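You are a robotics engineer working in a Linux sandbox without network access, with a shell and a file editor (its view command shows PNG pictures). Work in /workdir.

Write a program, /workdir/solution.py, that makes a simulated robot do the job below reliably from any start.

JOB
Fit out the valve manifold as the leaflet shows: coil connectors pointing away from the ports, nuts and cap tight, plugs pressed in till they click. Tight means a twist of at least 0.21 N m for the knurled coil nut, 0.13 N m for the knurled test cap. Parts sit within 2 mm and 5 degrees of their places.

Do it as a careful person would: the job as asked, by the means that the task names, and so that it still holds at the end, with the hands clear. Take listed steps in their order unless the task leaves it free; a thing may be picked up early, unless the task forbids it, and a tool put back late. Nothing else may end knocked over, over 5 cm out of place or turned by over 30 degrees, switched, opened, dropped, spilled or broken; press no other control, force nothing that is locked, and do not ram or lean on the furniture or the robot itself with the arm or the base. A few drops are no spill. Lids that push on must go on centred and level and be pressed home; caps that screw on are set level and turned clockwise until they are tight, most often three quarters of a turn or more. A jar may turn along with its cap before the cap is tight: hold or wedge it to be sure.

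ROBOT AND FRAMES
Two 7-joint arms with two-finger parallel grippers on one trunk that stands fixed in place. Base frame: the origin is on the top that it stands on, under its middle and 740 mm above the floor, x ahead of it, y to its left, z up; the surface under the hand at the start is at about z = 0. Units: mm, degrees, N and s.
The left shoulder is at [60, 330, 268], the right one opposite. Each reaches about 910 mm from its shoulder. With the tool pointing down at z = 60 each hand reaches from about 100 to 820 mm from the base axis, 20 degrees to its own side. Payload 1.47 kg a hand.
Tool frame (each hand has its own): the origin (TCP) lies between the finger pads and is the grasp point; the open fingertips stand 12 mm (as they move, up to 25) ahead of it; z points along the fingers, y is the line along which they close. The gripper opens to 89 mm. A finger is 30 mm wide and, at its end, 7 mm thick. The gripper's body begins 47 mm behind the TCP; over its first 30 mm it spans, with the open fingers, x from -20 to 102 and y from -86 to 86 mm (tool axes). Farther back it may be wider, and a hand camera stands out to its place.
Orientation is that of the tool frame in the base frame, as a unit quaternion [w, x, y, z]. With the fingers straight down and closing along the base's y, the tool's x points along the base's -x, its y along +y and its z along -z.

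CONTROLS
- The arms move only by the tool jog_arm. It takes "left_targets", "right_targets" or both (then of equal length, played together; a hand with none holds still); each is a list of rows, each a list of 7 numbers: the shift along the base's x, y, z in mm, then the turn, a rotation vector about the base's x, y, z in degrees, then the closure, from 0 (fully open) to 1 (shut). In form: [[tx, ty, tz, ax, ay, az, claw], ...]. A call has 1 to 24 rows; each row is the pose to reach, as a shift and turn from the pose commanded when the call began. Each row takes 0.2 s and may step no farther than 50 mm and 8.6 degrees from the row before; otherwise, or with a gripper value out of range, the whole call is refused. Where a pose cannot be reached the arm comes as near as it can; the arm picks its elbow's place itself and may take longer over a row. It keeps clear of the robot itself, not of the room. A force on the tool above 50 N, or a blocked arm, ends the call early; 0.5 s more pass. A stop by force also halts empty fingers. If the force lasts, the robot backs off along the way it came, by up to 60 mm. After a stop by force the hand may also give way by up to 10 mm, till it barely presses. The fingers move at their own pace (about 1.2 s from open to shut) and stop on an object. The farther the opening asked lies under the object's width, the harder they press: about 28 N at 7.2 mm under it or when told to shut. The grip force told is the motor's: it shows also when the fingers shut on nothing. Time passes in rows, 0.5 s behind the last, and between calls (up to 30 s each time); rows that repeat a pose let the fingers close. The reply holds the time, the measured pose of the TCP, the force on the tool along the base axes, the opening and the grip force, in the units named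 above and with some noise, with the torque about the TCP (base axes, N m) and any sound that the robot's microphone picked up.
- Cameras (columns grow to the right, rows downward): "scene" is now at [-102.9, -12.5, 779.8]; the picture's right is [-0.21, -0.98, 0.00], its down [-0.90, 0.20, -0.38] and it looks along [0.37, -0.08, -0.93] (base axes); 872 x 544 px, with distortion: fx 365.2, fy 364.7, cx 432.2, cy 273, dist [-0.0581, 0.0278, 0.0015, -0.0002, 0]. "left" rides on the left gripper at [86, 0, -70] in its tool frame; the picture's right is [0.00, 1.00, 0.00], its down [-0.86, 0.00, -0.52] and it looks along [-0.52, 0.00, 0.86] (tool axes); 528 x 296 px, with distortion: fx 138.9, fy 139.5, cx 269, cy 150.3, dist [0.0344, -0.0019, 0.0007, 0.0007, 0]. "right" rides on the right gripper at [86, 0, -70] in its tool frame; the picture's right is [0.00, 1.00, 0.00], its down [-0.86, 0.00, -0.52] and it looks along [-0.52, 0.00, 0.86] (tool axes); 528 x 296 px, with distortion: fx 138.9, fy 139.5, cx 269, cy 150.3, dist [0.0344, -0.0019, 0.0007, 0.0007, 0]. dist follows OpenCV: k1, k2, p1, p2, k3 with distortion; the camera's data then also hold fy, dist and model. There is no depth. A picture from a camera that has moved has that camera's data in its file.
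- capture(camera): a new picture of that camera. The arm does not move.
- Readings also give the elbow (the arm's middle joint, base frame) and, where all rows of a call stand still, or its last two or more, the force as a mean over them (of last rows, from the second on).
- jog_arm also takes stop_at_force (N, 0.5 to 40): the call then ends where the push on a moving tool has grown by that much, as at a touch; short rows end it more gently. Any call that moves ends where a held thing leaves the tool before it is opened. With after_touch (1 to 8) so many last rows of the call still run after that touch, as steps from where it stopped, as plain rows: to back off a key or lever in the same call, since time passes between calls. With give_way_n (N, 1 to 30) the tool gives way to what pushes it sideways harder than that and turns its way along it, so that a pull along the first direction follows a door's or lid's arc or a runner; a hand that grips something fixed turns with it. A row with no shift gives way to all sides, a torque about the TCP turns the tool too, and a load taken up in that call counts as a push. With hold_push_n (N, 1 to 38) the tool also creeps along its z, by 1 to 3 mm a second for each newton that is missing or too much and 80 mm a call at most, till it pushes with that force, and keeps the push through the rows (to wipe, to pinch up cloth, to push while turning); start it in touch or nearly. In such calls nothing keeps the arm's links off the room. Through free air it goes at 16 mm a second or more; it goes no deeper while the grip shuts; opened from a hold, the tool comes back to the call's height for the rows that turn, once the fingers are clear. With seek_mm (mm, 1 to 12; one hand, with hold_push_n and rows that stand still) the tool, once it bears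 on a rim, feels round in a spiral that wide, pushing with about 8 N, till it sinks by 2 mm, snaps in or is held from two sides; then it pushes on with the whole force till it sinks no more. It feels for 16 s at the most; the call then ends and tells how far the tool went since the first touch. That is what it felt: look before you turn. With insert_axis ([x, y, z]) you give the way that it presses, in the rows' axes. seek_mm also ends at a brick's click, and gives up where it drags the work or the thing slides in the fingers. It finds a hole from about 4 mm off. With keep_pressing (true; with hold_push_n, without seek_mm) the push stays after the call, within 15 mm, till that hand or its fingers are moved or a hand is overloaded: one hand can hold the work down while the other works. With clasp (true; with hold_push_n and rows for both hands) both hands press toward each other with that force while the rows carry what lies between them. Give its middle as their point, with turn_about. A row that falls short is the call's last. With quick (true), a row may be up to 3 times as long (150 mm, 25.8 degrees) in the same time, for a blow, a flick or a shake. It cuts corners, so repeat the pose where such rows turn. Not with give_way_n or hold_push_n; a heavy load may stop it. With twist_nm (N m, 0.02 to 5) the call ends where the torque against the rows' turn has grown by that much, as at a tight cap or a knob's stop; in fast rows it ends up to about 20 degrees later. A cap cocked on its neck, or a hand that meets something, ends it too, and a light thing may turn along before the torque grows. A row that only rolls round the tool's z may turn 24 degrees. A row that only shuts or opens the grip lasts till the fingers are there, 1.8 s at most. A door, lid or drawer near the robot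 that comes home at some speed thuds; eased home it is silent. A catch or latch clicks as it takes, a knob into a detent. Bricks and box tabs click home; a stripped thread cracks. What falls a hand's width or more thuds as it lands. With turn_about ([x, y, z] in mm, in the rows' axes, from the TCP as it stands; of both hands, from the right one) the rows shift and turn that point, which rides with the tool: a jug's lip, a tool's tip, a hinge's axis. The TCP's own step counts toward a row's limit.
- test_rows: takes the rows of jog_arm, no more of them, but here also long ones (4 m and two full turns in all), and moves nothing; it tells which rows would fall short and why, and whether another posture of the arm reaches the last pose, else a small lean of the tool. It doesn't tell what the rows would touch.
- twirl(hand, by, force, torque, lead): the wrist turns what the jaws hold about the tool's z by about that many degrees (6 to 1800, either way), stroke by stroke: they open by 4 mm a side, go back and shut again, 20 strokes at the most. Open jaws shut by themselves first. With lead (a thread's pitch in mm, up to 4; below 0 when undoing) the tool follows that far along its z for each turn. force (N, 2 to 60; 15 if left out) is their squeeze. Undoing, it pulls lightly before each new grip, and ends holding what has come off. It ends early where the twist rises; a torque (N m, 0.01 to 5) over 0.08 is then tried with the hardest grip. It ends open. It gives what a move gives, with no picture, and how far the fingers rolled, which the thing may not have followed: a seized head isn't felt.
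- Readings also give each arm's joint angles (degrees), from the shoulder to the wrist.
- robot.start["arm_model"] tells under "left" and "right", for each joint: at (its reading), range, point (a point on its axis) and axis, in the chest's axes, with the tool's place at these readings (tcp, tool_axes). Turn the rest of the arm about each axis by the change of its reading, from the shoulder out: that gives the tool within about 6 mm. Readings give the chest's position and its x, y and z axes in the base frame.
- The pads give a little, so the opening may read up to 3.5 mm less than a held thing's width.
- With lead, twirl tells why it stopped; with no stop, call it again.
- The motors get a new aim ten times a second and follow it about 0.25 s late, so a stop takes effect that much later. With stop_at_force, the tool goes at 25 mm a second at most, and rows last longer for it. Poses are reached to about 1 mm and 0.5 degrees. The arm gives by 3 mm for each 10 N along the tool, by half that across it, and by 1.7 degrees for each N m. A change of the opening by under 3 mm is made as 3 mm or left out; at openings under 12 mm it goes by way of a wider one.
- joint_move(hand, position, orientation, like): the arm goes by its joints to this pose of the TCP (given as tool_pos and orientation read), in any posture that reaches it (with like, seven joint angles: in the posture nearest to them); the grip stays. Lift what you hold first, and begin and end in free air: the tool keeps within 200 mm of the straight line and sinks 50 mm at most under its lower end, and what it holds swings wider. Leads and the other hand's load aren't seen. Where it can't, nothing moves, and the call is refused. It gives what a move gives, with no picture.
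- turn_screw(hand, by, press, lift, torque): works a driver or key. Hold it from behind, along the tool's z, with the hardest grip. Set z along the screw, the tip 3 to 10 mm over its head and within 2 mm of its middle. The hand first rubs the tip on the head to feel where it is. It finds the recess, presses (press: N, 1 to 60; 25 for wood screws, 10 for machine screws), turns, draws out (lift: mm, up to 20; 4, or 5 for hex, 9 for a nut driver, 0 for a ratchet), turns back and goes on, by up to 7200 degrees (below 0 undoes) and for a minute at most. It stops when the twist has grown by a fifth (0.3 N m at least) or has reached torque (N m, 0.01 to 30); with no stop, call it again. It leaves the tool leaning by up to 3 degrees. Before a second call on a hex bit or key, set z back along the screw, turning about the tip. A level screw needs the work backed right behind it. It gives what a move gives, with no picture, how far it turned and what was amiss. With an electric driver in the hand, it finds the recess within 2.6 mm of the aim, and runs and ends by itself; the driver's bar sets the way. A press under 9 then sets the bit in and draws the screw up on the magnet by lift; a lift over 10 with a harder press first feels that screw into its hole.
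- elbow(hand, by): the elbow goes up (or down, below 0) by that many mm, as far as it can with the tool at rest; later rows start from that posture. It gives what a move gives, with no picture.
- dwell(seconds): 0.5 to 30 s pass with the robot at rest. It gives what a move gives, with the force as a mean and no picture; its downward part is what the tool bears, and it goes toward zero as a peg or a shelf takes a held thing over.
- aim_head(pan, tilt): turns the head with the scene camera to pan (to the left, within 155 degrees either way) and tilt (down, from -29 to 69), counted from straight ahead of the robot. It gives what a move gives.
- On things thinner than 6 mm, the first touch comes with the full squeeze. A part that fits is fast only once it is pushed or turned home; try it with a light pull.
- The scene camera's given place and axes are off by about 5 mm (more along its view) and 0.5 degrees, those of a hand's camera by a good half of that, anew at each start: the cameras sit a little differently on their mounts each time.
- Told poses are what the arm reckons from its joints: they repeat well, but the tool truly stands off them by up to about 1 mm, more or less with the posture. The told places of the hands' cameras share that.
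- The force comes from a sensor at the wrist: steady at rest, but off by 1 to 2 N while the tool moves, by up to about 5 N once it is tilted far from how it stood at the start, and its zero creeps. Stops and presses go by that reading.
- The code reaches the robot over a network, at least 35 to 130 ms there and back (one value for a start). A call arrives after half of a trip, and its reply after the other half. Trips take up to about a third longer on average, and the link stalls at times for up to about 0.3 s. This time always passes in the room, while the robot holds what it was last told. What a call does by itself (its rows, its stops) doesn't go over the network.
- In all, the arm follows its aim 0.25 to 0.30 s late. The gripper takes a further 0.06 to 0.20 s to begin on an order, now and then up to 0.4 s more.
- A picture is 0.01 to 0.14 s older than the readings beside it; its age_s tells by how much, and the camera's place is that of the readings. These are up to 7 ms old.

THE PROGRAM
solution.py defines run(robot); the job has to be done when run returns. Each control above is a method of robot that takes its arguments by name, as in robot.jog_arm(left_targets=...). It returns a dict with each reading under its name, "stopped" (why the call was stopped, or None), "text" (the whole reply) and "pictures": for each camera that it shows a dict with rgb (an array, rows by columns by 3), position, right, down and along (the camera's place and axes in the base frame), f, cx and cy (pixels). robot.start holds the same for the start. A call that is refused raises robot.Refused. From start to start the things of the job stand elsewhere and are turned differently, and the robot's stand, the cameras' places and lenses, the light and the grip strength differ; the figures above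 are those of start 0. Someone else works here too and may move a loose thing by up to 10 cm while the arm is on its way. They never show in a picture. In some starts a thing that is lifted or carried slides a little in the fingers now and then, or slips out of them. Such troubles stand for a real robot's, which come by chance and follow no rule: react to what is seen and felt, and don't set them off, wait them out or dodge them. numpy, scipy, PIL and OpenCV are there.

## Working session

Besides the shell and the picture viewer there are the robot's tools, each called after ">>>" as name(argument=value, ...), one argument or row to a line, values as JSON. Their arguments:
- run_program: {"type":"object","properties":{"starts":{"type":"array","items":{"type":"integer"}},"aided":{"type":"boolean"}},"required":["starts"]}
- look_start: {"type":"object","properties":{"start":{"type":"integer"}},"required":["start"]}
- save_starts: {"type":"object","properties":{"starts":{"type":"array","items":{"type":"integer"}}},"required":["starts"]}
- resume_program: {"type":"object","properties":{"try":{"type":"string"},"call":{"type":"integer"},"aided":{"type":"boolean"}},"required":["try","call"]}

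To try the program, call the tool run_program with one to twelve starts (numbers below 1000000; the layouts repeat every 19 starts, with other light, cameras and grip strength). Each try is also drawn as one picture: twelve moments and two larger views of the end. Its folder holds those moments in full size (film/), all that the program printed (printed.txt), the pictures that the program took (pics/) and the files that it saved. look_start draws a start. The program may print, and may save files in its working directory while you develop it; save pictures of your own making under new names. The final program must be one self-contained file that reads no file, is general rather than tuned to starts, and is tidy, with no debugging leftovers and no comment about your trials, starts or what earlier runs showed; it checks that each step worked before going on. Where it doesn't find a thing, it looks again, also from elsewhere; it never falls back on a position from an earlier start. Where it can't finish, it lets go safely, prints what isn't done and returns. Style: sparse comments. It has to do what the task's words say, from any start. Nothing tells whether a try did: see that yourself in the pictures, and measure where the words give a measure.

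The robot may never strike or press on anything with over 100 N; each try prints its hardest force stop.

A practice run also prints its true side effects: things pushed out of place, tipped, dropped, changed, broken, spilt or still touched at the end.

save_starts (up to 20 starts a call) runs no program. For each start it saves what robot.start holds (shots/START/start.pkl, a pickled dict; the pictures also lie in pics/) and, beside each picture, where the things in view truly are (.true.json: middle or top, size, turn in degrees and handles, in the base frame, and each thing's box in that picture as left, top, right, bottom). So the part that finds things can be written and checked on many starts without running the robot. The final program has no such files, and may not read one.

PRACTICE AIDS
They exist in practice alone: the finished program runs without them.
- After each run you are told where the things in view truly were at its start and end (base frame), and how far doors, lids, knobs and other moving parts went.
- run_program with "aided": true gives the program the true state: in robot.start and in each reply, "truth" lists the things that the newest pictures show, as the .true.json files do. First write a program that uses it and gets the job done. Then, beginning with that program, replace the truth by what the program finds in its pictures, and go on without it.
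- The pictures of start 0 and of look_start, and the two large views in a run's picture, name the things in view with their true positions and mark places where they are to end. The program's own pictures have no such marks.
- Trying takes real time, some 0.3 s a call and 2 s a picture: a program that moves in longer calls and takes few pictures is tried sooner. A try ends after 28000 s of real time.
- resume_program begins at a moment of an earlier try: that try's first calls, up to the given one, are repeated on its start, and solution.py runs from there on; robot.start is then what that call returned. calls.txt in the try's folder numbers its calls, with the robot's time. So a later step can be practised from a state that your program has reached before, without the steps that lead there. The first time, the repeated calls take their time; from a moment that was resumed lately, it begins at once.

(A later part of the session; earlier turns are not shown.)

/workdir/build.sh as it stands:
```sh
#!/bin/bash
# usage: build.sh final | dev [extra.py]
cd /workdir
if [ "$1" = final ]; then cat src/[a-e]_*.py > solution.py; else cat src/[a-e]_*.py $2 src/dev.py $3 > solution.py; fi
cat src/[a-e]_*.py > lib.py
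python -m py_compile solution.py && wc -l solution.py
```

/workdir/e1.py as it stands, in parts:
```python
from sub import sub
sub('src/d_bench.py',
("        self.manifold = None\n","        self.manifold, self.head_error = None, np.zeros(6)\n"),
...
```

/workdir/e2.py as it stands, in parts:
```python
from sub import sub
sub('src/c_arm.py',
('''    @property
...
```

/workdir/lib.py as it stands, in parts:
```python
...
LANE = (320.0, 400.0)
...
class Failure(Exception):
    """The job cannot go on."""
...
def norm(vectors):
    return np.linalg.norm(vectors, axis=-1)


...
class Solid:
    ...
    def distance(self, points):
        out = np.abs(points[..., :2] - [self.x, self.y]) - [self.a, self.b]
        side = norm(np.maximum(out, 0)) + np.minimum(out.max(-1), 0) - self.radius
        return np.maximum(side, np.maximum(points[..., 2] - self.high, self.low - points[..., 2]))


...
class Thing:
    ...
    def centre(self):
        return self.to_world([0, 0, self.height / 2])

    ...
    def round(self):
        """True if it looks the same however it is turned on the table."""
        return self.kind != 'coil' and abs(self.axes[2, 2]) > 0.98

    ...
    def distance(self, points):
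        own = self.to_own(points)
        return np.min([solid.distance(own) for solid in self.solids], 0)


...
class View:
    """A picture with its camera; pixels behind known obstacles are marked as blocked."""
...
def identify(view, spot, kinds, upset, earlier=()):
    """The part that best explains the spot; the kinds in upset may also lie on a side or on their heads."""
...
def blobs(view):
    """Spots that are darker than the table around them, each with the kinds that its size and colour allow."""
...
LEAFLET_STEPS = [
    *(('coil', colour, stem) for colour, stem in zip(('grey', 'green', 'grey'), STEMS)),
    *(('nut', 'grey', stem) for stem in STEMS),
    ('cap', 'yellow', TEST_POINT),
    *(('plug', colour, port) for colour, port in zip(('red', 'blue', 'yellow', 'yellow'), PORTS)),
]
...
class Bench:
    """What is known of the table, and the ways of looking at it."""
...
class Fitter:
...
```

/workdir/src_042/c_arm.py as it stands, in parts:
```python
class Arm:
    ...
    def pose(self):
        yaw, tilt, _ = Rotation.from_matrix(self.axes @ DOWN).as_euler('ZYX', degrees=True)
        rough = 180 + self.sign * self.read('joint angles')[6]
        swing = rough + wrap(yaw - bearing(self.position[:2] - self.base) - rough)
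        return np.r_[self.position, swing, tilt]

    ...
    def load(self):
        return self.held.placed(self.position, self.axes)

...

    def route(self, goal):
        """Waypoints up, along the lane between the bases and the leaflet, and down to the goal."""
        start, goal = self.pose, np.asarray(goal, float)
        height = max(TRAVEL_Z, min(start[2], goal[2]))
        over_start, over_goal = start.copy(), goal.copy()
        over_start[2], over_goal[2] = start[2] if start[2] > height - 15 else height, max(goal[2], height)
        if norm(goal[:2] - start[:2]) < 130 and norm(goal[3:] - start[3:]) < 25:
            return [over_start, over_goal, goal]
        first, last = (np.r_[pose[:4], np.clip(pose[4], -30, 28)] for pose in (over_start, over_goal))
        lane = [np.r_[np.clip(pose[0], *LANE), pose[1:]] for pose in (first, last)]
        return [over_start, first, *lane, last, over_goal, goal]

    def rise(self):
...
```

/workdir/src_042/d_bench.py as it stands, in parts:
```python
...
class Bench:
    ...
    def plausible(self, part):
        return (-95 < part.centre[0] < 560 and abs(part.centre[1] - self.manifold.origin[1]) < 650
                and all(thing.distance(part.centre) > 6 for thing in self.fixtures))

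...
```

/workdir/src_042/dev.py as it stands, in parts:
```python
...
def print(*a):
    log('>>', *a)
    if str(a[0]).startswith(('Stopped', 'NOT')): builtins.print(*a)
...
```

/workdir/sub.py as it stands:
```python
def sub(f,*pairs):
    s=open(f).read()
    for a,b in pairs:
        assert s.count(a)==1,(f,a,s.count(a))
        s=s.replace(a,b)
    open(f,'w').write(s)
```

```bash
cd /workdir && python - <<'E'
from sub import sub
sub('src/c_arm.py',('''    def route(self, goal):
''','''    def way_out(self, pose):
        """Waypoints from the pose to the lane; from behind the arm's own base they go round its outer side."""
        ahead, aside = pose[:2] - self.base
        if ahead > -40 or abs(aside) > 120:
            return [pose, np.r_[np.clip(pose[0], *LANE), pose[1:]]]
        return [pose, *(np.r_[x, self.base[1] + 220 * self.sign, pose[2:]] for x in (min(pose[0], -90), LANE[0]))]

    def route(self, goal):
'''),('''        lane = [np.r_[np.clip(pose[0], *LANE), pose[1:]] for pose in (first, last)]
        return [over_start, first, *lane, last, over_goal, goal]
''','''        return [over_start, *self.way_out(first), *self.way_out(last)[::-1], over_goal, goal]
'''))
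sub('src/d_bench.py',('-95 < part.centre[0] < 560','-125 < part.centre[0] < 560'))
E
./build.sh dev
cat > /tmp/fp.py <<'E'
import glob,json,numpy as np,sys
sys.path.insert(0,'/workdir')
from PIL import Image
import lib as L
fur=[L.Thing('mast',np.zeros(3)),L.Thing('column',np.r_[60,330,0.]),L.Thing('column',np.r_[60,-330,0.])]
hulls=[h for t in fur for h in t.hulls()]
n=0
for d in sorted(glob.glob('/workdir/runs/04[12]_start*')):
    for f in sorted(glob.glob(d+'/pics/*scene.png'))[1:4]:
        j=json.load(open(f[:-4]+'.json'))
        pic={k:(np.array(v) if isinstance(v,list) else v) for k,v in j.items()}
        pic['rgb']=np.array(Image.open(f).convert('RGB'))
        v=L.View(pic,screens=hulls); n+=1
        for spot,kinds in L.blobs(v):
            if spot[0]<-70:
                for up in (set(),set(kinds)):
                    p=L.identify(v,spot,kinds,up)
                    if p and p.score>0.42 and all(t.distance(p.centre)>6 for t in fur): print(f[14:],up,p.kind,p.colour,p.centre.round(),round(p.score,2))
print(n)
E
timeout 240 python /tmp/fp.py
```

```text
1604 solution.py
72
```

>>> run_program(
  starts=[101],
)

```text
start 101: the program ran to its end; ended at 1212 s after 505 calls; force stops 0; side effects: none; picture: runs/043_start101/film.png
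truly, at the start (base frame, mm): solenoid coil middle [136.0, 654.0, 22.0], turned 126.0 degrees; solenoid coil middle [251.0, 617.0, 22.0], turned -38.0 degrees; solenoid coil middle [9.0, 488.0, 22.0], turned 103.0 degrees; knurled coil nut middle [5.0, 125.0, 8.0], turned 125.0 degrees; knurled coil nut middle [95.0, 232.0, 8.0], turned -162.0 degrees; knurled coil nut middle [190.0, 9.0, 8.0], turned 93.0 degrees; knurled test cap middle [337.0, 446.0, 10.0], turned -6.0 degrees; port plug middle [344.0, 84.0, 12.0], turned 19.0 degrees; port plug middle [81.0, -50.0, 12.0], turned 40.0 degrees; port plug middle [262.0, -38.0, 12.0], turned 58.0 degrees; port plug middle [340.0, 388.0, 12.0], turned -48.0 degrees; leaflet middle [544.0, 323.0, 133.0], turned -87.0 degrees; insulating tape middle [550.0, -250.0, 10.0], turned -90.0 degrees
truly, at the end (base frame, mm): solenoid coil middle [251.0, 238.0, 65.0], turned -90.0 degrees; solenoid coil middle [251.0, 300.0, 65.0], turned -90.0 degrees; solenoid coil middle [251.0, 362.0, 65.0], turned -90.0 degrees; knurled coil nut middle [241.0, 300.0, 95.0], turned -84.0 degrees; knurled coil nut middle [241.0, 238.0, 95.0], turned -46.0 degrees; knurled coil nut middle [241.0, 362.0, 95.0], turned -117.0 degrees; knurled test cap middle [183.0, 300.0, 61.0], turned -65.0 degrees; port plug middle [183.0, 261.0, 38.0], turned 90.0 degrees; port plug middle [183.0, 226.0, 38.0], turned -85.0 degrees; box of nitrile gloves middle [570.0, 830.0, 33.0], turned -84.0 degrees; leaflet middle [544.0, 323.0, 133.0], turned -87.0 degrees; valve manifold middle [215.0, 300.0, 50.0], turned -90.0 degrees
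```

```bash
cd /workdir; grep -n "MISHAP\|>> move\|REFUSED\|Stopped" runs/043_start101/out.txt | cut -c1-200; sed -n '/^#44 /,/^#135 /p' runs/043_start101/out.txt | cut -c1-210 | grep -v "loose" | head -130
```

```text
48:>> move coil grey left 2.37 [ 10.6 489.6  50.3 265.6 -30. ] [388.1  -0.   50.3 225.2 -30. ] 0.0 False 
67:>> move coil grey left 0.53 [379.9  -0.2  46.1 225.3   0. ] [242.4 362.1  89.1 169.9   0. ] 0.0 True 
98:>> move coil green left 0.53 [246.7 610.8  46.1 175.6   0. ] [242.4 300.9  89.1 189.    0. ] 0.0 True 
105:>> MISHAP the part slipped out of the fingers
124:>> move coil green left 4.0 [228.  548.2  35.  195.4   0. ] [ 380. -150.   35.  180.    0.] 0.0 False up=[1. 0. 0.] yaw 68
147:>> move coil green right 0.03 [ 386.3 -156.5   31.6   96.   -38. ] [254.2  48.7  31.9 180.   52. ] 0.0 False up=[1. 0. 0.] yaw -236
151:>> MISHAP the part lies otherwise than it seemed
163:>> move coil green left 0.0 [ 372.5 -138.3   28.9  180.5   52. ] [386.9  -7.1  34.7 180.  -38. ] 0.0 False up=[1. 0. 0.] yaw -56
181:>> move coil green left 0.53 [380.4   0.4  46.1 179.2   0. ] [242.4 300.9  89.1 189.    0. ] 0.0 True 
208:>> move coil grey left 0.27 [144.5 660.9  46.1 320.8   0. ] [242.  238.8  89.1 206.4   0. ] 0.0 True 
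233:>> move nut grey left 0.32 [190.5   9.6  27.8 236.    0. ] [242.9 362.6 114.8 320.    0. ] 280.0 True 
290:>> move nut grey left 0.73 [  5.5 126.   27.8 250.    0. ] [242.  300.5 114.8 320.    0. ] 280.0 True 
346:>> move nut grey left 1.72 [ 98.1 225.6  31.8 180.  -25. ] [223.6  53.9  31.8 180.  -25. ] 0.0 False 
363:>> move nut grey left 0.28 [221.5  59.6  27.8 236.    0. ] [241.9 238.5 114.8 320.    0. ] 280.0 True 
422:>> move cap yellow left 3.51 [339.4 449.8  30.5 221.6 -12. ] [187.7 301.5  81.8 207.3 -12. ] 54.590254607502146 True 
510:>> move plug red left 2.63 [347.7  82.1  40.1 180.  -12. ] [187.9 375.9  66.1 180.  -12. ] 0.0 True 
536:>> move plug blue left 5.27 [ 84.4 -52.2  40.1 221.7 -12. ] [187.9 340.1  66.1 180.  -12. ] 0.0 True 
562:>> move plug yellow left 3.34 [262.9 -41.4  40.1 152.2 -12. ] [186.3 258.8  66.1 152.6 -12. ] 0.0 True 
586:>> move plug yellow left 1.9 [344.9 383.1  41.1 111.1 -20. ] [183.5 220.6  67.1 125.6 -20. ] 0.0 True 
#44 jog l t99 [10.3, 489.7, 95.6] yaw 13.0 tilt -30.2 F [0.2, -1.3, 0.9] Mz 0.12 w 54.1 q [-109, -49, -39, 176, -3, 62, 62]    
#45 capture left pic 15
>> hover coil grey 0.80 [ 17.5 492.   22. ] up=[0. 0. 1.] yaw -167 [-1.   0.6  0. ]
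#46 jog l t102 [10.0, 490.8, 49.6] yaw 12.3 tilt -29.5 F [0.3, -1.0, 1.2] Mz 0.1 w 54.1 q [-103, -36, -45, 179, -2, 46, 55] {'stop_at_force': 6}   
#47 jog l t104 [10.2, 490.5, 49.7] yaw 12.3 tilt -29.6 F [0.34, -0.94, 1.28] Mz 0.09 w 38.1 q [-103, -36, -46, 179, -2, 47, 55]    
#48 jog l t109 [330.8, 412.6, 175.7] yaw -84.5 tilt -29.5 F [-0.6, 0.2, -2.6] Mz 0.09 w 38.1 q [-39, -22, 3, 149, 27, 72, 46]    
#49 jog l t113 [387.5, -0.6, 70.5] yaw -179.9 tilt -30.1 F [0.7, 1.0, -3.5] Mz 0.04 w 38.1 q [7, 34, 34, 105, 1, 70, 40]    
#50 jog l t115 [387.0, -0.5, 55.0] yaw 179.9 tilt -30.3 F [0.4, 0.6, -3.8] Mz 0.02 w 38.1 q [8, 36, 34, 105, 0, 68, 40] {'stop_at_force': 4}  stopped in row 1 (left hand): the force on the tool changed by as mu
#51 jog l t116 [388.0, -0.4, 55.0] yaw 179.9 tilt -30.3 F [0.41, 0.64, -1.98] Mz 0.02 w 53.7 q [8, 36, 34, 105, 0, 68, 40]    
#52 jog l t118 [387.6, 0.1, 174.7] yaw 179.9 tilt -30.3 F [0.14, 0.96, -1.05] Mz 0.04 w 53.7 q [6, 25, 36, 99, 5, 83, 41]    
#53 test l every row is in reach
#54 test l every row is in reach
#55 jog l t119 [387.7, 0.0, 174.6] yaw 179.9 tilt -30.3 F [0.41, 0.81, -1.65] Mz 0.04 w 53.7 q [6, 25, 36, 99, 5, 83, 41]    
#56 jog l t122 [379.0, -0.8, 175.0] yaw 110.6 tilt 0.2 F [0.5, -0.2, -0.2] Mz 0.0 w 53.7 q [1, 2, 45, 125, -2, 54, -22]    
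#57 capture left pic 16
#58 jog l t125 [378.8, -0.9, 175.4] yaw -179.5 tilt 0.1 F [0.3, -0.1, -0.3] Mz 0.01 w 53.7 q [4, 2, 42, 124, -2, 54, 48]    
#59 capture left pic 17
>> move coil grey left 0.53 [379.9  -0.2  46.1 225.3   0. ] [242.4 362.1  89.1 169.9   0. ] 0.0 True 
#60 jog l t128 [379.7, -0.1, 91.0] yaw 179.4 tilt 0.0 F [0.8, -0.4, -0.6] Mz 0.0 w 53.7 q [3, 13, 43, 129, -14, 41, 55]    
#61 capture left pic 18
>> hover coil grey 0.80 [380.3  -0.3  22. ] up=[0. 0. 1.] yaw -1 [ 0.4 -0.1  0. ]
#62 jog l t132 [380.7, -0.5, 46.0] yaw 179.4 tilt 0.1 F [0.7, -0.2, -0.6] Mz 0.0 w 53.7 q [7, 20, 38, 130, -22, 36, 61] {'stop_at_force': 6}   
#63 jog l t133 [380.5, -0.4, 45.9] yaw 179.4 tilt -0.1 F [0.76, 0.13, -0.37] Mz 0.01 w 38.1 q [7, 20, 38, 130, -21, 36, 61]    
#64 jog l t137 [242.2, 362.6, 157.1] yaw 179.7 tilt -0.1 F [0.7, -0.1, -2.5] Mz 0.0 w 38.1 q [-14, -64, 4, 173, 4, 71, -14]    
#65 capture left pic 19
>> track 0.68 [216.4 301.    0. ] -0.1
#66 jog l t138 [243.5, 362.5, 156.5] yaw 179.5 tilt -0.1 F [0.5, 0.0, -2.6] Mz 0.0 w 38.1 q [-14, -63, 4, 173, 4, 70, -14]    
#67 jog l t143 [242.7, 362.0, 92.4] yaw -180.0 tilt 0.5 F [0.5, -0.3, -2.1] Mz 0.0 w 38.1 q [34, -81, -58, 177, -58, 82, 31] {'stop_at_force': 10}  stopped in row 4 (left hand): the force on the tool changed by
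>> touch [ 0.  -0.9  3.5]
>> in [ 0.  -0.9  3.5] 
#68 jog l t144 [242.7, 362.1, 92.4] yaw -180.0 tilt 0.5 F [0.29, -0.06, -0.74] Mz 0.0 w 45.6 q [34, -81, -58, 177, -58, 82, 31]    
#69 jog l t145 [242.0, 361.6, 174.4] yaw -180.0 tilt 0.5 F [-0.08, -0.03, 0.39] Mz 0.0 w 45.6 q [41, -84, -40, 167, -40, 94, 33]    
#70 jog l t149 [320.2, 640.6, 250.0] yaw -130.1 tilt 0.1 F [0.3, 0.2, -0.6] Mz 0.0 w 45.6 q [42, -58, -65, 123, -50, 91, 42]    
#71 joi l t151 [320.5, 640.6, 249.1] yaw -129.9 tilt -0.3 F [0.2, 0.5, 0.1] Mz 0.0 w 45.6 q [-49, -13, -1, 127, 0, 66, 0]    
#72 head {'pan': 0, 'tilt': 64}
#73 capture scene pic 20
#74 jog l t157 [149.1, 689.7, 280.2] yaw -104.1 tilt 0.4 F [0.6, 0.2, -0.5] Mz 0.0 w 45.6 q [-60, -22, -14, 129, -5, 72, 4]    
#75 capture left pic 21
#76 test l every row is in reach
#77 test l every row is in reach
#78 jog l t160 [149.5, 689.7, 280.2] yaw -104.2 tilt 0.4 F [0.45, 0.18, -0.38] Mz 0.0 w 53.7 q [-60, -22, -14, 129, -5, 72, 4]    
#79 jog l t163 [246.1, 610.4, 175.3] yaw -58.2 tilt 0.1 F [0.2, 0.2, -0.1] Mz 0.0 w 53.7 q [-57, -22, 1, 148, 0, 54, 65]    
#80 capture left pic 22
#81 jog l t167 [246.1, 611.2, 175.4] yaw -127.7 tilt -0.1 F [0.5, 0.0, -0.2] Mz 0.0 w 53.7 q [-50, -22, -6, 148, -3, 54, -2]    
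#82 capture left pic 23
>> move coil green left 0.53 [246.7 610.8  46.1 175.6   0. ] [242.4 300.9  89.1 189.    0. ] 0.0 True 
#83 jog l t170 [246.2, 610.7, 91.2] yaw -128.2 tilt -0.2 F [0.6, 0.3, -0.2] Mz -0.01 w 53.7 q [-49, -11, -7, 154, -2, 37, -3]    
#84 capture left pic 24
>> hover coil green 0.82 [246.9 610.8  22. ] up=[0. 0. 1.] yaw 52 [0.2 0.  0. ]
#85 jog l t174 [247.4, 611.1, 45.9] yaw -127.7 tilt 0.2 F [0.5, 0.0, 0.0] Mz 0.0 w 53.7 q [-49, -3, -8, 156, -1, 27, -3] {'stop_at_force': 6}   
#86 jog l t175 [247.4, 611.2, 46.0] yaw -127.7 tilt 0.2 F [0.47, -0.09, 0.11] Mz 0.0 w 38.1 q [-49, -3, -8, 156, -1, 27, -3]    
#87 jog l t177 [319.8, 600.8, 174.9] yaw -137.5 tilt 0.1 F [0.4, -0.1, -0.3] Mz -0.01 w 0.0 q [-42, -14, -4, 141, -1, 53, -3]   stopped in row 6 (left hand): the held thing left the tool; the commanded pose is 
>> MISHAP the part slipped out of the fingers
#88 jog l t178 [319.9, 600.8, 174.8] yaw -137.5 tilt -0.0 F [0.49, -0.09, -0.22] Mz -0.01 w 6.1 q [-42, -14, -4, 141, -1, 53, -3]    
#89 capture left pic 25
#90 jog l t182 [319.5, 640.2, 249.7] yaw -130.1 tilt 0.2 F [0.3, -0.2, -0.3] Mz 0.0 w 6.1 q [-44, -13, -5, 127, -1, 66, 1]    
#91 head {'pan': 0, 'tilt': 64}
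#92 capture scene pic 26
#93 jog l t190 [151.2, 690.8, 280.6] yaw -104.2 tilt 0.0 F [0.6, 0.2, -0.4] Mz -0.01 w 6.1 q [-56, -22, -17, 129, -7, 72, 6]    
#94 capture left pic 27
#95 test l every row is in reach
#96 test l every row is in reach
#97 jog l t197 [151.1, 690.7, 280.5] yaw -104.2 tilt 0.0 F [0.53, 0.24, -0.4] Mz -0.01 w 53.7 q [-56, -22, -17, 129, -7, 72, 6]    
#98 jog l t201 [226.8, 546.9, 175.3] yaw 177.5 tilt -0.1 F [0.6, -0.5, -0.1] Mz 0.0 w 53.7 q [-42, -38, -10, 158, -8, 59, -48]    
#99 capture left pic 28
#100 jog l t205 [227.3, 548.2, 174.7] yaw -112.4 tilt 0.1 F [1.0, 0.1, -0.4] Mz 0.0 w 53.7 q [-51, -37, -2, 158, -1, 58, 16]    
#101 capture left pic 29
>> move coil green left 4.0 [228.  548.2  35.  195.4   0. ] [ 380. -150.   35.  180.    0.] 0.0 False up=[1. 0. 0.] yaw 68
#102 jog l t212 [228.7, 549.0, 80.7] yaw -112.6 tilt -0.2 F [0.6, 0.1, 0.0] Mz 0.0 w 53.7 q [-51, -22, -2, 166, -2, 36, 16]    
#103 capture left pic 30
>> hover coil green 0.78 [228.2 548.4  19. ] up=[1. 0. 0.] yaw 68 [0.2 0.2 0. ]
#104 jog l t218 [227.8, 548.0, 34.7] yaw -112.2 tilt 0.2 F [0.5, 0.2, 0.3] Mz 0.0 w 53.7 q [-50, -12, -2, 168, -1, 23, 17] {'stop_at_force': 6}   
#105 jog l t220 [227.8, 548.0, 34.7] yaw -112.2 tilt 0.3 F [0.45, 0.19, 0.37] Mz 0.01 w 38.1 q [-50, -12, -2, 168, -2, 23, 17]    
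#106 jog l t224 [346.8, 230.1, 174.5] yaw 169.3 tilt -0.2 F [1.0, -0.1, -2.3] Mz 0.0 w 38.1 q [-6, -32, 24, 153, 15, 58, -4]    
#107 jog l t227 [379.8, -150.0, 54.4] yaw 124.1 tilt -0.2 F [0.7, 0.2, -2.2] Mz 0.0 w 38.1 q [25, 40, 37, 100, -30, 51, 19]    
#108 jog l t229 [380.0, -150.2, 40.2] yaw 124.1 tilt -0.2 F [1.4, 0.0, -1.9] Mz 0.01 w 38.1 q [26, 41, 36, 100, -31, 49, 20] {'stop_at_force': 4}  stopped in row 1 (left hand): the force on the tool changed by 
#109 jog l t231 [379.1, -150.1, 40.1] yaw 124.1 tilt -0.2 F [1.09, -0.03, 0.02] Mz 0.0 w 53.7 q [26, 41, 36, 100, -31, 49, 20]    
#110 jog l t232 [379.7, -150.5, 174.6] yaw 124.1 tilt -0.2 F [0.44, 0.1, 0.28] Mz 0.0 w 53.7 q [22, 29, 42, 94, -22, 65, 14]    
#111 test l every row is in reach
#112 test l every row is in reach
#113 jog l t234 [379.7, -150.4, 174.4] yaw 124.1 tilt -0.2 F [0.73, -0.42, -0.24] Mz 0.0 w 53.7 q [22, 29, 42, 94, -22, 65, 14]    
#114 jog l t237 [372.3, -139.9, 175.1] yaw 53.7 tilt 0.2 F [0.5, -0.2, -0.2] Mz -0.01 w 53.7 q [11, 32, 56, 98, -29, 66, -51]    
#115 capture left pic 31
#116 jog l t241 [373.5, -140.1, 174.7] yaw 124.0 tilt 51.4 F [-0.7, -0.2, 1.5] Mz 0.12 w 53.7 q [80, 12, -27, 143, -12, -26, 14]    
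#117 capture left pic 32
#118 jog l t250 [351.2, 178.8, 206.0] yaw 153.0 tilt 16.9 F [0.2, -0.5, 0.3] Mz 0.03 w 53.7 q [20, -41, 8, 161, 7, 44, -5]    
#119 jog l t254 [319.9, 640.1, 249.9] yaw -129.9 tilt -0.1 F [0.7, -0.2, -0.2] Mz -0.01 w 53.7 q [-25, -14, -23, 127, -6, 66, 5]    
#120 test r every row is in reach
#121 test r every row is in reach
>> move coil green right 0.03 [ 386.3 -156.5   31.6   96.   -38. ] [254.2  48.7  31.9 180.   52. ] 0.0 False up=[1. 0. 0.] yaw -236
#122 jog r t256 [319.7, -640.3, 250.1] yaw 129.8 tilt 0.0 F [0.09, 0.44, 0.01] Mz 0.01 w 54.1 q [-4, -18, -41, 127, -13, 67, 11]    
#123 jog r t261 [387.1, -156.1, 75.9] yaw 124.3 tilt -37.9 F [0.1, 0.9, 0.2] Mz 0.06 w 54.1 q [20, 9, -10, 137, 42, 60, 35]    
#124 capture right pic 33
>> MISHAP the part lies otherwise than it seemed
#125 jog r t265 [387.0, -156.2, 76.1] yaw 124.3 tilt -37.9 F [0.12, 0.9, 0.02] Mz 0.06 w 54.1 q [20, 9, -10, 137, 42, 60, 35]    
#126 jog r t266 [386.9, -156.5, 175.3] yaw 124.0 tilt -37.9 F [-0.1, 0.91, 0.5] Mz 0.04 w 54.1 q [19, -3, -10, 134, 35, 72, 47]    
#127 capture right pic 34
#128 jog r t272 [319.5, -639.8, 250.1] yaw 130.1 tilt 0.1 F [0.1, 0.5, 0.2] Mz 0.0 w 54.1 q [-4, -18, -41, 127, -13, 67, 11]    
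#129 jog l t276 [345.7, 262.6, 214.2] yaw 133.3 tilt -0.2 F [0.5, 0.2, 0.0] Mz -0.01 w 53.7 q [14, -35, 0, 150, 0, 65, -33]    
#130 jog l t280 [372.9, -138.9, 175.0] yaw 54.3 tilt 0.2 F [0.7, -0.3, 0.2] Mz 0.0 w 53.7 q [40, 21, 18, 99, -7, 61, -65]    
#131 capture left pic 35
#132 jog l t284 [372.4, -137.5, 176.0] yaw 124.0 tilt 51.9 F [-0.5, -0.2, 1.3] Mz 0.11 w 53.7 q [76, 12, -23, 144, -9, -27, 10]    
#133 capture left pic 36
>> move coil green left 0.0 [ 372.5 -138.3   28.9  180.5   52. ] [386.9  -7.1  34.7 180.  -38. ] 0.0 False up=[1. 0. 0.] yaw -56
#134 jog l t290 [372.4, -138.7, 73.1] yaw 125.0 tilt 52.1 F [-0.4, -0.3, 1.5] Mz 0.11 w 53.7 q [72, 32, -18, 141, -7, -44, 14]    
#135 capture left pic 37
```

```bash
cd /workdir; ls *.py; diff <(cat runs/040_start63/solution.py | tail -120) <(cat lib.py src/dev.py | tail -120) | head -50
cat > x_behind.py <<'E'

_matching = Bench.matching
Bench.matching = lambda s, seat, score=0.0: [p for p in _matching(s, seat, score) if norm(p.centre[:2] - [140, 656]) > 40]
del LEAFLET_STEPS[1:]
_survey = Bench.survey
def _surv(s):
    s.upset.add('coil'); _survey(s)
Bench.survey = _surv
_appr, _count = Fitter.approach, [0]
def _approach(s, seat):
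    _count[0] += 1
    if _count[0] > 6: raise Failure('enough')
    return _appr(s, seat)
Fitter.approach = _approach
E
./build.sh dev x_behind.py; grep -n "arm_model" runs/040_start63/solution.py runs/037_start63/solution.py
```

```text
base0.py
dv.py
e1.py
e2.py
fall.py
fitman.py
geo.py
lay.py
lib.py
lib_old.py
mont.py
rv.py
sheet.py
show.py
solution.py
solution_042_final.py
sub.py
t1.py
t10.py
t11.py
t12.py
t13.py
t14.py
t15.py
t16.py
t17.py
t18.py
t19.py
t2.py
t20.py
t21.py
t22.py
t23.py
t24.py
t25.py
t26.py
t27.py
t28.py
t29.py
t3.py
t30.py
t31.py
t32.py
t33.py
t34.py
t35.py
t36.py
t37.py
t38.py
t39.py
t4.py
t40.py
t41.py
t42.py
t43.py
t44.py
t45.py
t46.py
t47.py
t48.py
t49.py
t5.py
t50.py
t51.py
t52.py
t53.py
t54.py
t55.py
t56.py
t57.py
t58.py
t59.py
t6.py
t60.py
t61.py
t62.py
t63.py
t64.py
t65.py
t66.py
t7.py
t8.py
t9.py
tv.py
x1.py
x2.py
x3.py
x4.py
x5.py
x6.py
0a1,12
>                 snug, reserve = False, max(0.7 * reserve, 0.02)
>             target.origin[:2] += 0.5 * ((centre + arm.position + arm.axes @ held.origin) / 2 - target.origin)[:2]
>         raise Failure(f'the {target.kind} did not get tight')
> 
>     def free_hands(self):
>         """Takes the hands up out of the work and puts down what they hold."""
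>         for arm in self.bench.arms:
>             if arm.held and arm.position[2] < TRAVEL_Z - 5 and arm.shift([0, 0, 15], stop_at_force=25):
>                 arm.held = None
>             if not arm.held:
>                 arm.grip(max(arm.opening, arm.width + 6 * (arm.opening == 0)))
>             arm.rise()
43,54d54
< 
< def run(robot):
<     b = Bench(robot); b.use(None); arm = b.arms[0]
<     def show(tag): builtins.print(tag, arm.pose.round(0), arm.read('joint angles').round(), arm.read('elbow').round(), arm.state.get('stopped'))
<     arm.grip(15)
<     for pick, goal in (([85.6, -53, 75, 221.7, -12], [185, 338, 66.1, 180, -12]), ([222.5, 57.8, 75, 180, -12], [186.4, 339, 66.1, 180, -12]),
<                        ([348, 81, 75, 180, -12], [186, 375, 66.1, 180, -12]), ([263, -40, 75, 152, -12], [185, 259, 66.1, 153, -12]), ([340, 390, 75, 180, -12], [185, 338, 66.1, 180, -12])):
<         pick, goal = np.array(pick, float), np.array(goal, float)
<         arm.travel(raised(pick, 100)); arm.travel(pick)
<         arm.travel(raised(goal, 84)); show('over'); builtins.print(arm.can_follow([goal]), arm.can_follow([raised(goal, -3)]))
<         arm.follow([raised(goal, 22.5)]); arm.follow([raised(goal, 16.5), raised(goal, -3)], stop_at_force=6); show('down')
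<         arm.rise(); arm.park()
1618 solution.py
runs/040_start63/solution.py:647:        self.model = robot.start['arm_model'][side]
runs/040_start63/solution.py:1565:                s.pics.append({**{a: b for a, b in s.last.items() if a not in ('pictures', 'arm_model', 'text', 'truth')}, **r, 'n': s.n})
runs/037_start63/solution.py:636:        self.model = robot.start['arm_model'][side]
runs/037_start63/solution.py:1514:    st = pickle.load(open('/workdir/shots/6/start.pkl', 'rb')) if 'arm_model' not in robot.start else robot.start
runs/037_start63/solution.py:1515:    robot.start.setdefault('arm_model', st['arm_model'])
runs/037_start63/solution.py:1547:                s.pics.append({**{a: b for a, b in s.last.items() if a not in ('pictures', 'arm_model', 'text', 'truth')}, **r, 'n': s.n})
```

```bash
cd /workdir && cat >> x_behind.py <<'E'
_run0 = run
def run(robot):
    import pickle
    if 'arm_model' not in robot.start:
        robot.start['arm_model'] = pickle.load(open('/workdir/shots/6/start.pkl', 'rb'))['arm_model']
    _run0(robot)
E
./build.sh dev x_behind.py
```

```text
1624 solution.py
```

>>> resume_program(
  try="042_start101",
  call=51,
)

```text
start 101: the program ran to its end; ended at 615 s after 198 calls; force stops 0; side effects: sm coil3 on the floor; picture: runs/044_start101/film.png
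truly, at the start (base frame, mm): solenoid coil middle [136.0, 654.0, 22.0], turned 126.0 degrees; solenoid coil middle [251.0, 617.0, 22.0], turned -38.0 degrees; solenoid coil middle [9.0, 488.0, 22.0], turned 103.0 degrees; knurled coil nut middle [5.0, 125.0, 8.0], turned 125.0 degrees; knurled coil nut middle [95.0, 232.0, 8.0], turned -162.0 degrees; knurled coil nut middle [190.0, 9.0, 8.0], turned 93.0 degrees; knurled test cap middle [337.0, 446.0, 10.0], turned -6.0 degrees; port plug middle [344.0, 84.0, 12.0], turned 19.0 degrees; port plug middle [81.0, -50.0, 12.0], turned 40.0 degrees; port plug middle [262.0, -38.0, 12.0], turned 58.0 degrees; port plug middle [340.0, 388.0, 12.0], turned -48.0 degrees; leaflet middle [544.0, 323.0, 133.0], turned -87.0 degrees; insulating tape middle [550.0, -250.0, 10.0], turned -90.0 degrees
truly, at the end (base frame, mm): solenoid coil middle [-631.0, -716.0, -718.0], turned -7.0 degrees; knurled coil nut middle [5.0, 125.0, 8.0], turned 125.0 degrees; knurled coil nut middle [95.0, 232.0, 8.0], turned -162.0 degrees; knurled coil nut middle [181.0, 15.0, 8.0], turned 102.0 degrees; knurled test cap middle [337.0, 446.0, 10.0], turned -6.0 degrees; port plug middle [344.0, 84.0, 12.0], turned 19.0 degrees; port plug middle [81.0, -50.0, 12.0], turned 40.0 degrees; port plug middle [262.0, -38.0, 12.0], turned 58.0 degrees; port plug middle [340.0, 388.0, 12.0], turned -48.0 degrees; box of nitrile gloves middle [570.0, 830.0, 33.0], turned -84.0 degrees; leaflet middle [544.0, 323.0, 133.0], turned -87.0 degrees; valve manifold middle [215.0, 300.0, 50.0], turned -90.0 degrees
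Stopped: enough. Not done: grey coil
```

```bash
cd /workdir; d=$(ls -d runs/044*); echo $d; grep -n "MISHAP\|>> move\|REFUSED\|Stopped" $d/out.txt | cut -c1-200; sed -n '/^#33 /,$p' $d/out.txt | cut -c1-230 | head -90
```

```text
runs/044_start101
56:>> move coil grey left 0.97 [-95.8 308.8  28.9  74.6  52. ] [224.3  -8.9  34.7 180.  -38. ] 0.0 False up=[1. 0. 0.] yaw 82
85:>> move coil grey right 0.0 [209.6  -3.3  31.9 160.5  52. ] [224.3   8.9  31.6 180.  -38. ] 0.0 False up=[-0.  0. -1.] yaw 46
92:>> MISHAP the hand did not get down to the part
109:>> move coil grey left 0.04 [211.4   0.3  35.9  99.6 -30. ] [ 223.  -226.4   27.5  151.4   60. ] 0.0 False up=[-0.  0. -1.] yaw 34
113:>> MISHAP the part lies otherwise than it seemed
125:>> move coil grey left 0.0 [224.4   0.6  34.7 200.  -38. ] [ 216.6 -227.8   29.2  180.    52. ] 0.0 False up=[-0.  0. -1.] yaw -223
133:>> MISHAP the part slipped out of the fingers
188:>> MISHAP the part is not where it was seen
243:>> MISHAP the part is not where it was seen
247:>> Stopped: enough. Not done: grey coil
#33 head {'pan': 0, 'tilt': 64}
#34 capture scene pic 12
   loose greyco~(-92,323)0.75
#35 test l every row is in reach
#36 test l every row is in reach
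#37 jog l t184 [320.5, 640.4, 250.0] yaw -129.9 tilt 0.1 F [0.43, 0.24, -0.48] Mz 0.0 w 54.1 q [-43, -13, -6, 127, -2, 66, 2]    
#38 jog l t188 [-11.8, 549.7, 175.4] yaw -45.6 tilt -0.5 F [0.2, 0.2, -0.5] Mz 0.0 w 54.1 q [-88, -51, -20, 164, -16, 67, 41]    
#39 jog l t192 [-93.5, 336.3, 175.5] yaw 24.0 tilt -0.2 F [0.6, -0.1, -0.1] Mz 0.0 w 54.1 q [-142, -85, -29, 172, -28, 92, 58]    
#40 capture left pic 13
#41 jog l t197 [71.7, 551.0, 176.0] yaw -67.2 tilt -0.1 F [0.5, 0.0, -0.4] Mz 0.0 w 54.1 q [-73, -53, -13, 166, -11, 68, 36]    
#42 jog l t201 [319.9, 551.6, 175.5] yaw -57.2 tilt 22.5 F [0.9, 0.0, -0.5] Mz 0.02 w 54.1 q [-60, -24, 30, 148, -13, 54, 100]    
#43 jog l t206 [-93.2, 551.2, 175.2] yaw 41.2 tilt 27.8 F [0.5, 0.6, -1.0] Mz 0.0 w 54.1 q [-105, -28, 0, 153, -26, 70, 129]    
#44 jog l t210 [-93.0, 337.4, 174.8] yaw 93.1 tilt 60.0 F [-1.1, 0.8, 0.3] Mz 0.17 w 54.1 q [-127, -21, 1, 159, -28, 97, 158]    
#45 capture left pic 14
   loose greyco~(-94,321)0.70
#46 test l left: row 20, 21, 22, 23, 24 (row 20: meet the robot's body; short by 40.0 mm and 6.0 degrees; another posture of the arm reaches the last pose)
#47 jog l t218 [-93.4, 531.6, 175.5] yaw 43.4 tilt 28.2 F [0.6, 1.3, -0.6] Mz 0.04 w 54.1 q [-106, -32, 0, 156, -26, 71, 130]    
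#48 jog l t222 [291.1, 550.1, 175.2] yaw -40.2 tilt 27.9 F [0.9, 0.2, -0.6] Mz 0.02 w 54.1 q [-64, -22, 35, 147, -16, 62, 117]    
#49 jog l t226 [319.1, 640.9, 249.7] yaw -129.9 tilt -0.1 F [0.6, -0.4, 0.0] Mz 0.0 w 54.1 q [-44, -13, -5, 127, -1, 66, 1]    
#50 test l every row is in reach
#51 test l every row is in reach
>> move coil grey left 0.97 [-95.8 308.8  28.9  74.6  52. ] [224.3  -8.9  34.7 180.  -38. ] 0.0 False up=[1. 0. 0.] yaw 82
#52 jog l t230 [320.0, 549.7, 175.4] yaw 114.7 tilt 28.0 F [0.1, 0.0, 0.5] Mz 0.03 w 54.1 q [-16, -14, -37, 139, 18, 66, -126]    
#53 jog l t234 [-95.9, 489.6, 175.3] yaw -151.0 tilt 28.2 F [0.5, -1.1, 1.1] Mz 0.1 w 54.1 q [-101, -57, -53, 158, -15, 74, -99]    
#54 jog l t238 [-96.1, 308.9, 74.6] yaw -97.6 tilt 51.9 F [1.8, -0.1, 0.9] Mz 0.17 w 54.1 q [-152, -75, -97, 160, -38, 80, -103]    
#55 capture left pic 15
>> hover coil grey 0.72 [-94.4 321.   19. ] up=[1. 0. 0.] yaw 84 [-0.3 -0.3  0. ]
#56 jog l t244 [-95.8, 307.7, 28.8] yaw -96.1 tilt 52.0 F [1.2, -0.7, 1.0] Mz 0.13 w 54.1 q [-149, -74, -108, 159, -46, 74, -105] {'stop_at_force': 6}   
#57 jog l t245 [-95.8, 307.8, 28.8] yaw -96.1 tilt 52.0 F [1.28, -0.59, 1.27] Mz 0.12 w 40.8 q [-149, -74, -108, 159, -46, 74, -105]    
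#58 jog l t250 [-96.3, 530.4, 175.0] yaw -156.0 tilt 28.0 F [0.6, -1.2, -0.8] Mz 0.11 w 40.8 q [-90, -49, -54, 154, -11, 69, -101]    
#59 jog l t254 [319.6, 421.0, 175.1] yaw 119.2 tilt 14.6 F [0.3, -0.1, -2.1] Mz 0.0 w 40.8 q [-19, -38, -10, 160, 10, 58, -94]    
#60 jog l t259 [224.2, -8.4, 54.7] yaw 116.1 tilt -37.7 F [1.4, 0.1, -2.5] Mz 0.09 w 40.8 q [19, 41, 51, 110, -25, 85, 22]    
#61 jog l t260 [224.2, -8.0, 49.7] yaw 116.1 tilt -37.7 F [1.4, 0.2, -2.0] Mz 0.09 w 40.8 q [20, 41, 51, 110, -25, 84, 22] {'stop_at_force': 4}  stopped in row 1 (left hand): the force on the tool changed by as much as was asked; 
#62 jog l t261 [224.1, -8.5, 50.2] yaw 115.9 tilt -37.8 F [1.29, 0.09, -0.44] Mz 0.07 w 56.8 q [20, 41, 51, 110, -25, 84, 22]    
#63 jog l t264 [224.7, -9.3, 174.6] yaw 116.0 tilt -37.9 F [1.35, 0.04, -0.19] Mz 0.05 w 56.8 q [14, 29, 58, 104, -16, 99, 17]    
#64 jog l t267 [320.0, 251.0, 205.4] yaw 163.1 tilt -17.8 F [0.7, 0.4, -0.6] Mz 0.01 w 56.8 q [-23, -28, 35, 140, 13, 81, -14]    
#65 jog l t270 [319.6, 640.0, 250.0] yaw -129.9 tilt -0.0 F [0.6, -0.1, -0.1] Mz 0.0 w 56.8 q [-57, -13, 6, 127, 2, 66, -2]    
#66 test l every row is in reach
#67 test l every row is in reach
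#68 jog l t272 [319.6, 640.2, 250.0] yaw -130.1 tilt 0.0 F [0.72, -0.3, -0.13] Mz 0.0 w 53.7 q [-57, -13, 6, 127, 2, 66, -2]    
#69 jog l t276 [320.6, 297.6, 209.9] yaw 135.2 tilt 0.1 F [0.7, 0.1, -0.2] Mz 0.0 w 53.7 q [-15, -45, 19, 155, 14, 69, -51]    
#70 jog l t280 [220.8, 0.8, 175.1] yaw 46.0 tilt 0.1 F [0.6, -0.1, -0.1] Mz 0.0 w 53.7 q [18, -22, 43, 142, 18, 56, -85]    
#71 capture left pic 16
#72 jog l t284 [219.6, 0.9, 174.7] yaw 115.7 tilt 0.2 F [0.7, -0.4, -0.3] Mz 0.0 w 53.7 q [13, -25, 49, 142, 22, 56, -18]    
#73 capture left pic 17
   loose greyco~(218,5)0.78
#74 jog l t291 [319.6, 270.1, 207.3] yaw 167.1 tilt 0.0 F [0.7, -0.2, 0.0] Mz 0.01 w 53.7 q [-11, -44, 21, 155, 16, 68, -15]    
#75 jog l t294 [319.7, 640.1, 250.1] yaw -129.8 tilt -0.4 F [0.9, -0.3, -0.3] Mz -0.01 w 53.7 q [-48, -13, -2, 127, -1, 66, 1]    
#76 test r every row is in reach
#77 test r every row is in reach
>> move coil grey right 0.0 [209.6  -3.3  31.9 160.5  52. ] [224.3   8.9  31.6 180.  -38. ] 0.0 False up=[-0.  0. -1.] yaw 46
#78 jog r t295 [320.9, -639.4, 251.2] yaw 129.9 tilt 0.1 F [0.08, 0.53, 0.15] Mz 0.01 w 54.1 q [-48, -13, -1, 127, -1, 66, 1]    
#79 jog r t299 [319.3, -115.9, 188.3] yaw -156.4 tilt 23.1 F [0.7, 0.7, 0.4] Mz -0.01 w 54.1 q [11, -47, 37, 165, 31, 37, -3]    
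#80 jog r t304 [208.9, -3.5, 76.0] yaw -134.1 tilt 51.9 F [0.5, 0.9, -0.1] Mz -0.01 w 54.1 q [90, -11, -18, 167, -137, 34, 156]    
#81 capture right pic 18
>> hover coil grey 0.78 [217.9   5.5  22. ] up=[-0.  0. -1.] yaw 38 [-0.5 -0.3  0. ]
#82 jog r t309 [208.9, -2.2, 48.2] yaw -141.9 tilt 52.3 F [0.5, 0.6, -0.2] Mz 0.01 w 54.1 q [93, -1, -14, 164, -128, 41, 163] {'stop_at_force': 6}  stopped in row 2 (right hand): the force on the tool changed by as much as was ask
>> MISHAP the hand did not get down to the part
#83 jog r t310 [208.9, -2.4, 48.3] yaw -141.7 tilt 52.2 F [0.54, 0.72, -0.15] Mz 0.0 w 54.1 q [93, -1, -14, 164, -128, 40, 163]    
#84 jog r t311 [208.1, -2.5, 173.9] yaw -141.4 tilt 52.1 F [0.57, 0.5, 0.27] Mz 0.0 w 54.1 q [86, -35, -13, 170, -96, 34, 115]    
#85 capture right pic 19
   loose greyco~(216,6)0.78 greyco~(99,223)0.48
#86 jog r t317 [320.3, -202.0, 198.2] yaw -172.3 tilt 19.1 F [0.3, 0.5, 0.4] Mz -0.01 w 54.1 q [69, -62, -35, 165, -48, 64, 58]    
#87 jog r t320 [320.4, -640.5, 250.6] yaw 129.8 tilt -0.2 F [0.3, 0.1, 0.0] Mz 0.0 w 54.1 q [44, -62, -64, 122, -53, 94, 44]    
#88 joi r t323 [320.4, -640.7, 250.2] yaw 129.8 tilt -0.2 F [-0.1, 1.0, 0.2] Mz 0.01 w 54.1 q [-49, -13, -1, 127, -1, 66, 1]    
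#89 test l every row is in reach
#90 jog l t327 [320.2, 282.9, 208.3] yaw 138.0 tilt -16.7 F [1.3, -0.1, -0.2] Mz 0.02 w 53.7 q [-10, -30, 23, 144, 2, 78, -33]    
#91 jog l t331 [222.6, -1.9, 174.9] yaw 58.6 tilt -30.1 F [0.9, -0.9, 1.0] Mz 0.08 w 53.7 q [15, 2, 62, 125, -23, 78, -34]    
#92 capture left pic 20
#93 jog l t336 [222.6, -1.6, 174.9] yaw 128.9 tilt -37.9 F [1.6, 0.3, -0.3] Mz 0.09 w 53.7 q [17, 22, 49, 108, -6, 95, 19]    
#94 capture left pic 21
   loose greyco~(99,223)0.48 greyco~(218,4)0.79
#95 test l every row is in reach
#96 test l every row is in reach
>> move coil grey left 0.04 [211.4   0.3  35.9  99.6 -30. ] [ 223.  -226.4   27.5  151.4   60. ] 0.0 False up=[-0.  0. -1.] yaw 34
#97 jog l t344 [320.6, -0.9, 175.8] yaw 90.5 tilt -30.1 F [1.6, -0.4, 0.4] Mz 0.09 w 53.7 q [16, 21, 50, 106, -27, 90, -14]    
#98 jog l t347 [211.7, -0.5, 81.6] yaw 33.9 tilt -30.0 F [0.8, -0.9, 1.4] Mz 0.1 w 53.7 q [11, 12, 69, 139, -45, 61, -34]    
#99 capture left pic 22
>> MISHAP the part lies otherwise than it seemed
#100 jog l t352 [212.0, 0.3, 174.9] yaw 33.9 tilt -30.0 F [0.48, -1.03, 2.17] Mz 0.11 w 53.7 q [14, -18, 64, 137, -14, 62, -63]    
#101 capture left pic 23
   loose greyco~(99,223)0.48 greyco~(217,7)0.80
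#102 jog l t358 [319.5, 298.9, 209.5] yaw 130.6 tilt -16.1 F [1.1, -0.2, -0.3] Mz 0.02 w 53.7 q [-18, -35, 29, 146, 5, 76, -46]    
#103 jog l t362 [319.7, 640.3, 249.7] yaw -129.9 tilt -0.0 F [0.9, -0.6, 0.5] Mz 0.0 w 53.7 q [-58, -13, 7, 127, 2, 66, -2]    
#104 jog l t366 [320.1, 295.3, 210.0] yaw 145.7 tilt -16.3 F [1.1, -0.3, -0.2] Mz 0.0 w 53.7 q [-23, -33, 31, 144, 8, 79, -34]    
#105 jog l t370 [224.6, 0.1, 175.0] yaw 66.9 tilt -30.2 F [1.4, -1.0, 1.1] Mz 0.11 w 53.7 q [2, 11, 76, 122, -27, 83, -23]    
#106 capture left pic 24
#107 jog l t375 [224.4, 0.5, 175.0] yaw 136.1 tilt -37.9 F [1.5, -0.1, -0.2] Mz 0.05 w 53.7 q [8, 24, 56, 109, -5, 93, 26]    
#108 capture left pic 25
   loose greyco~(99,223)0.48 greyco~(217,7)0.80
```

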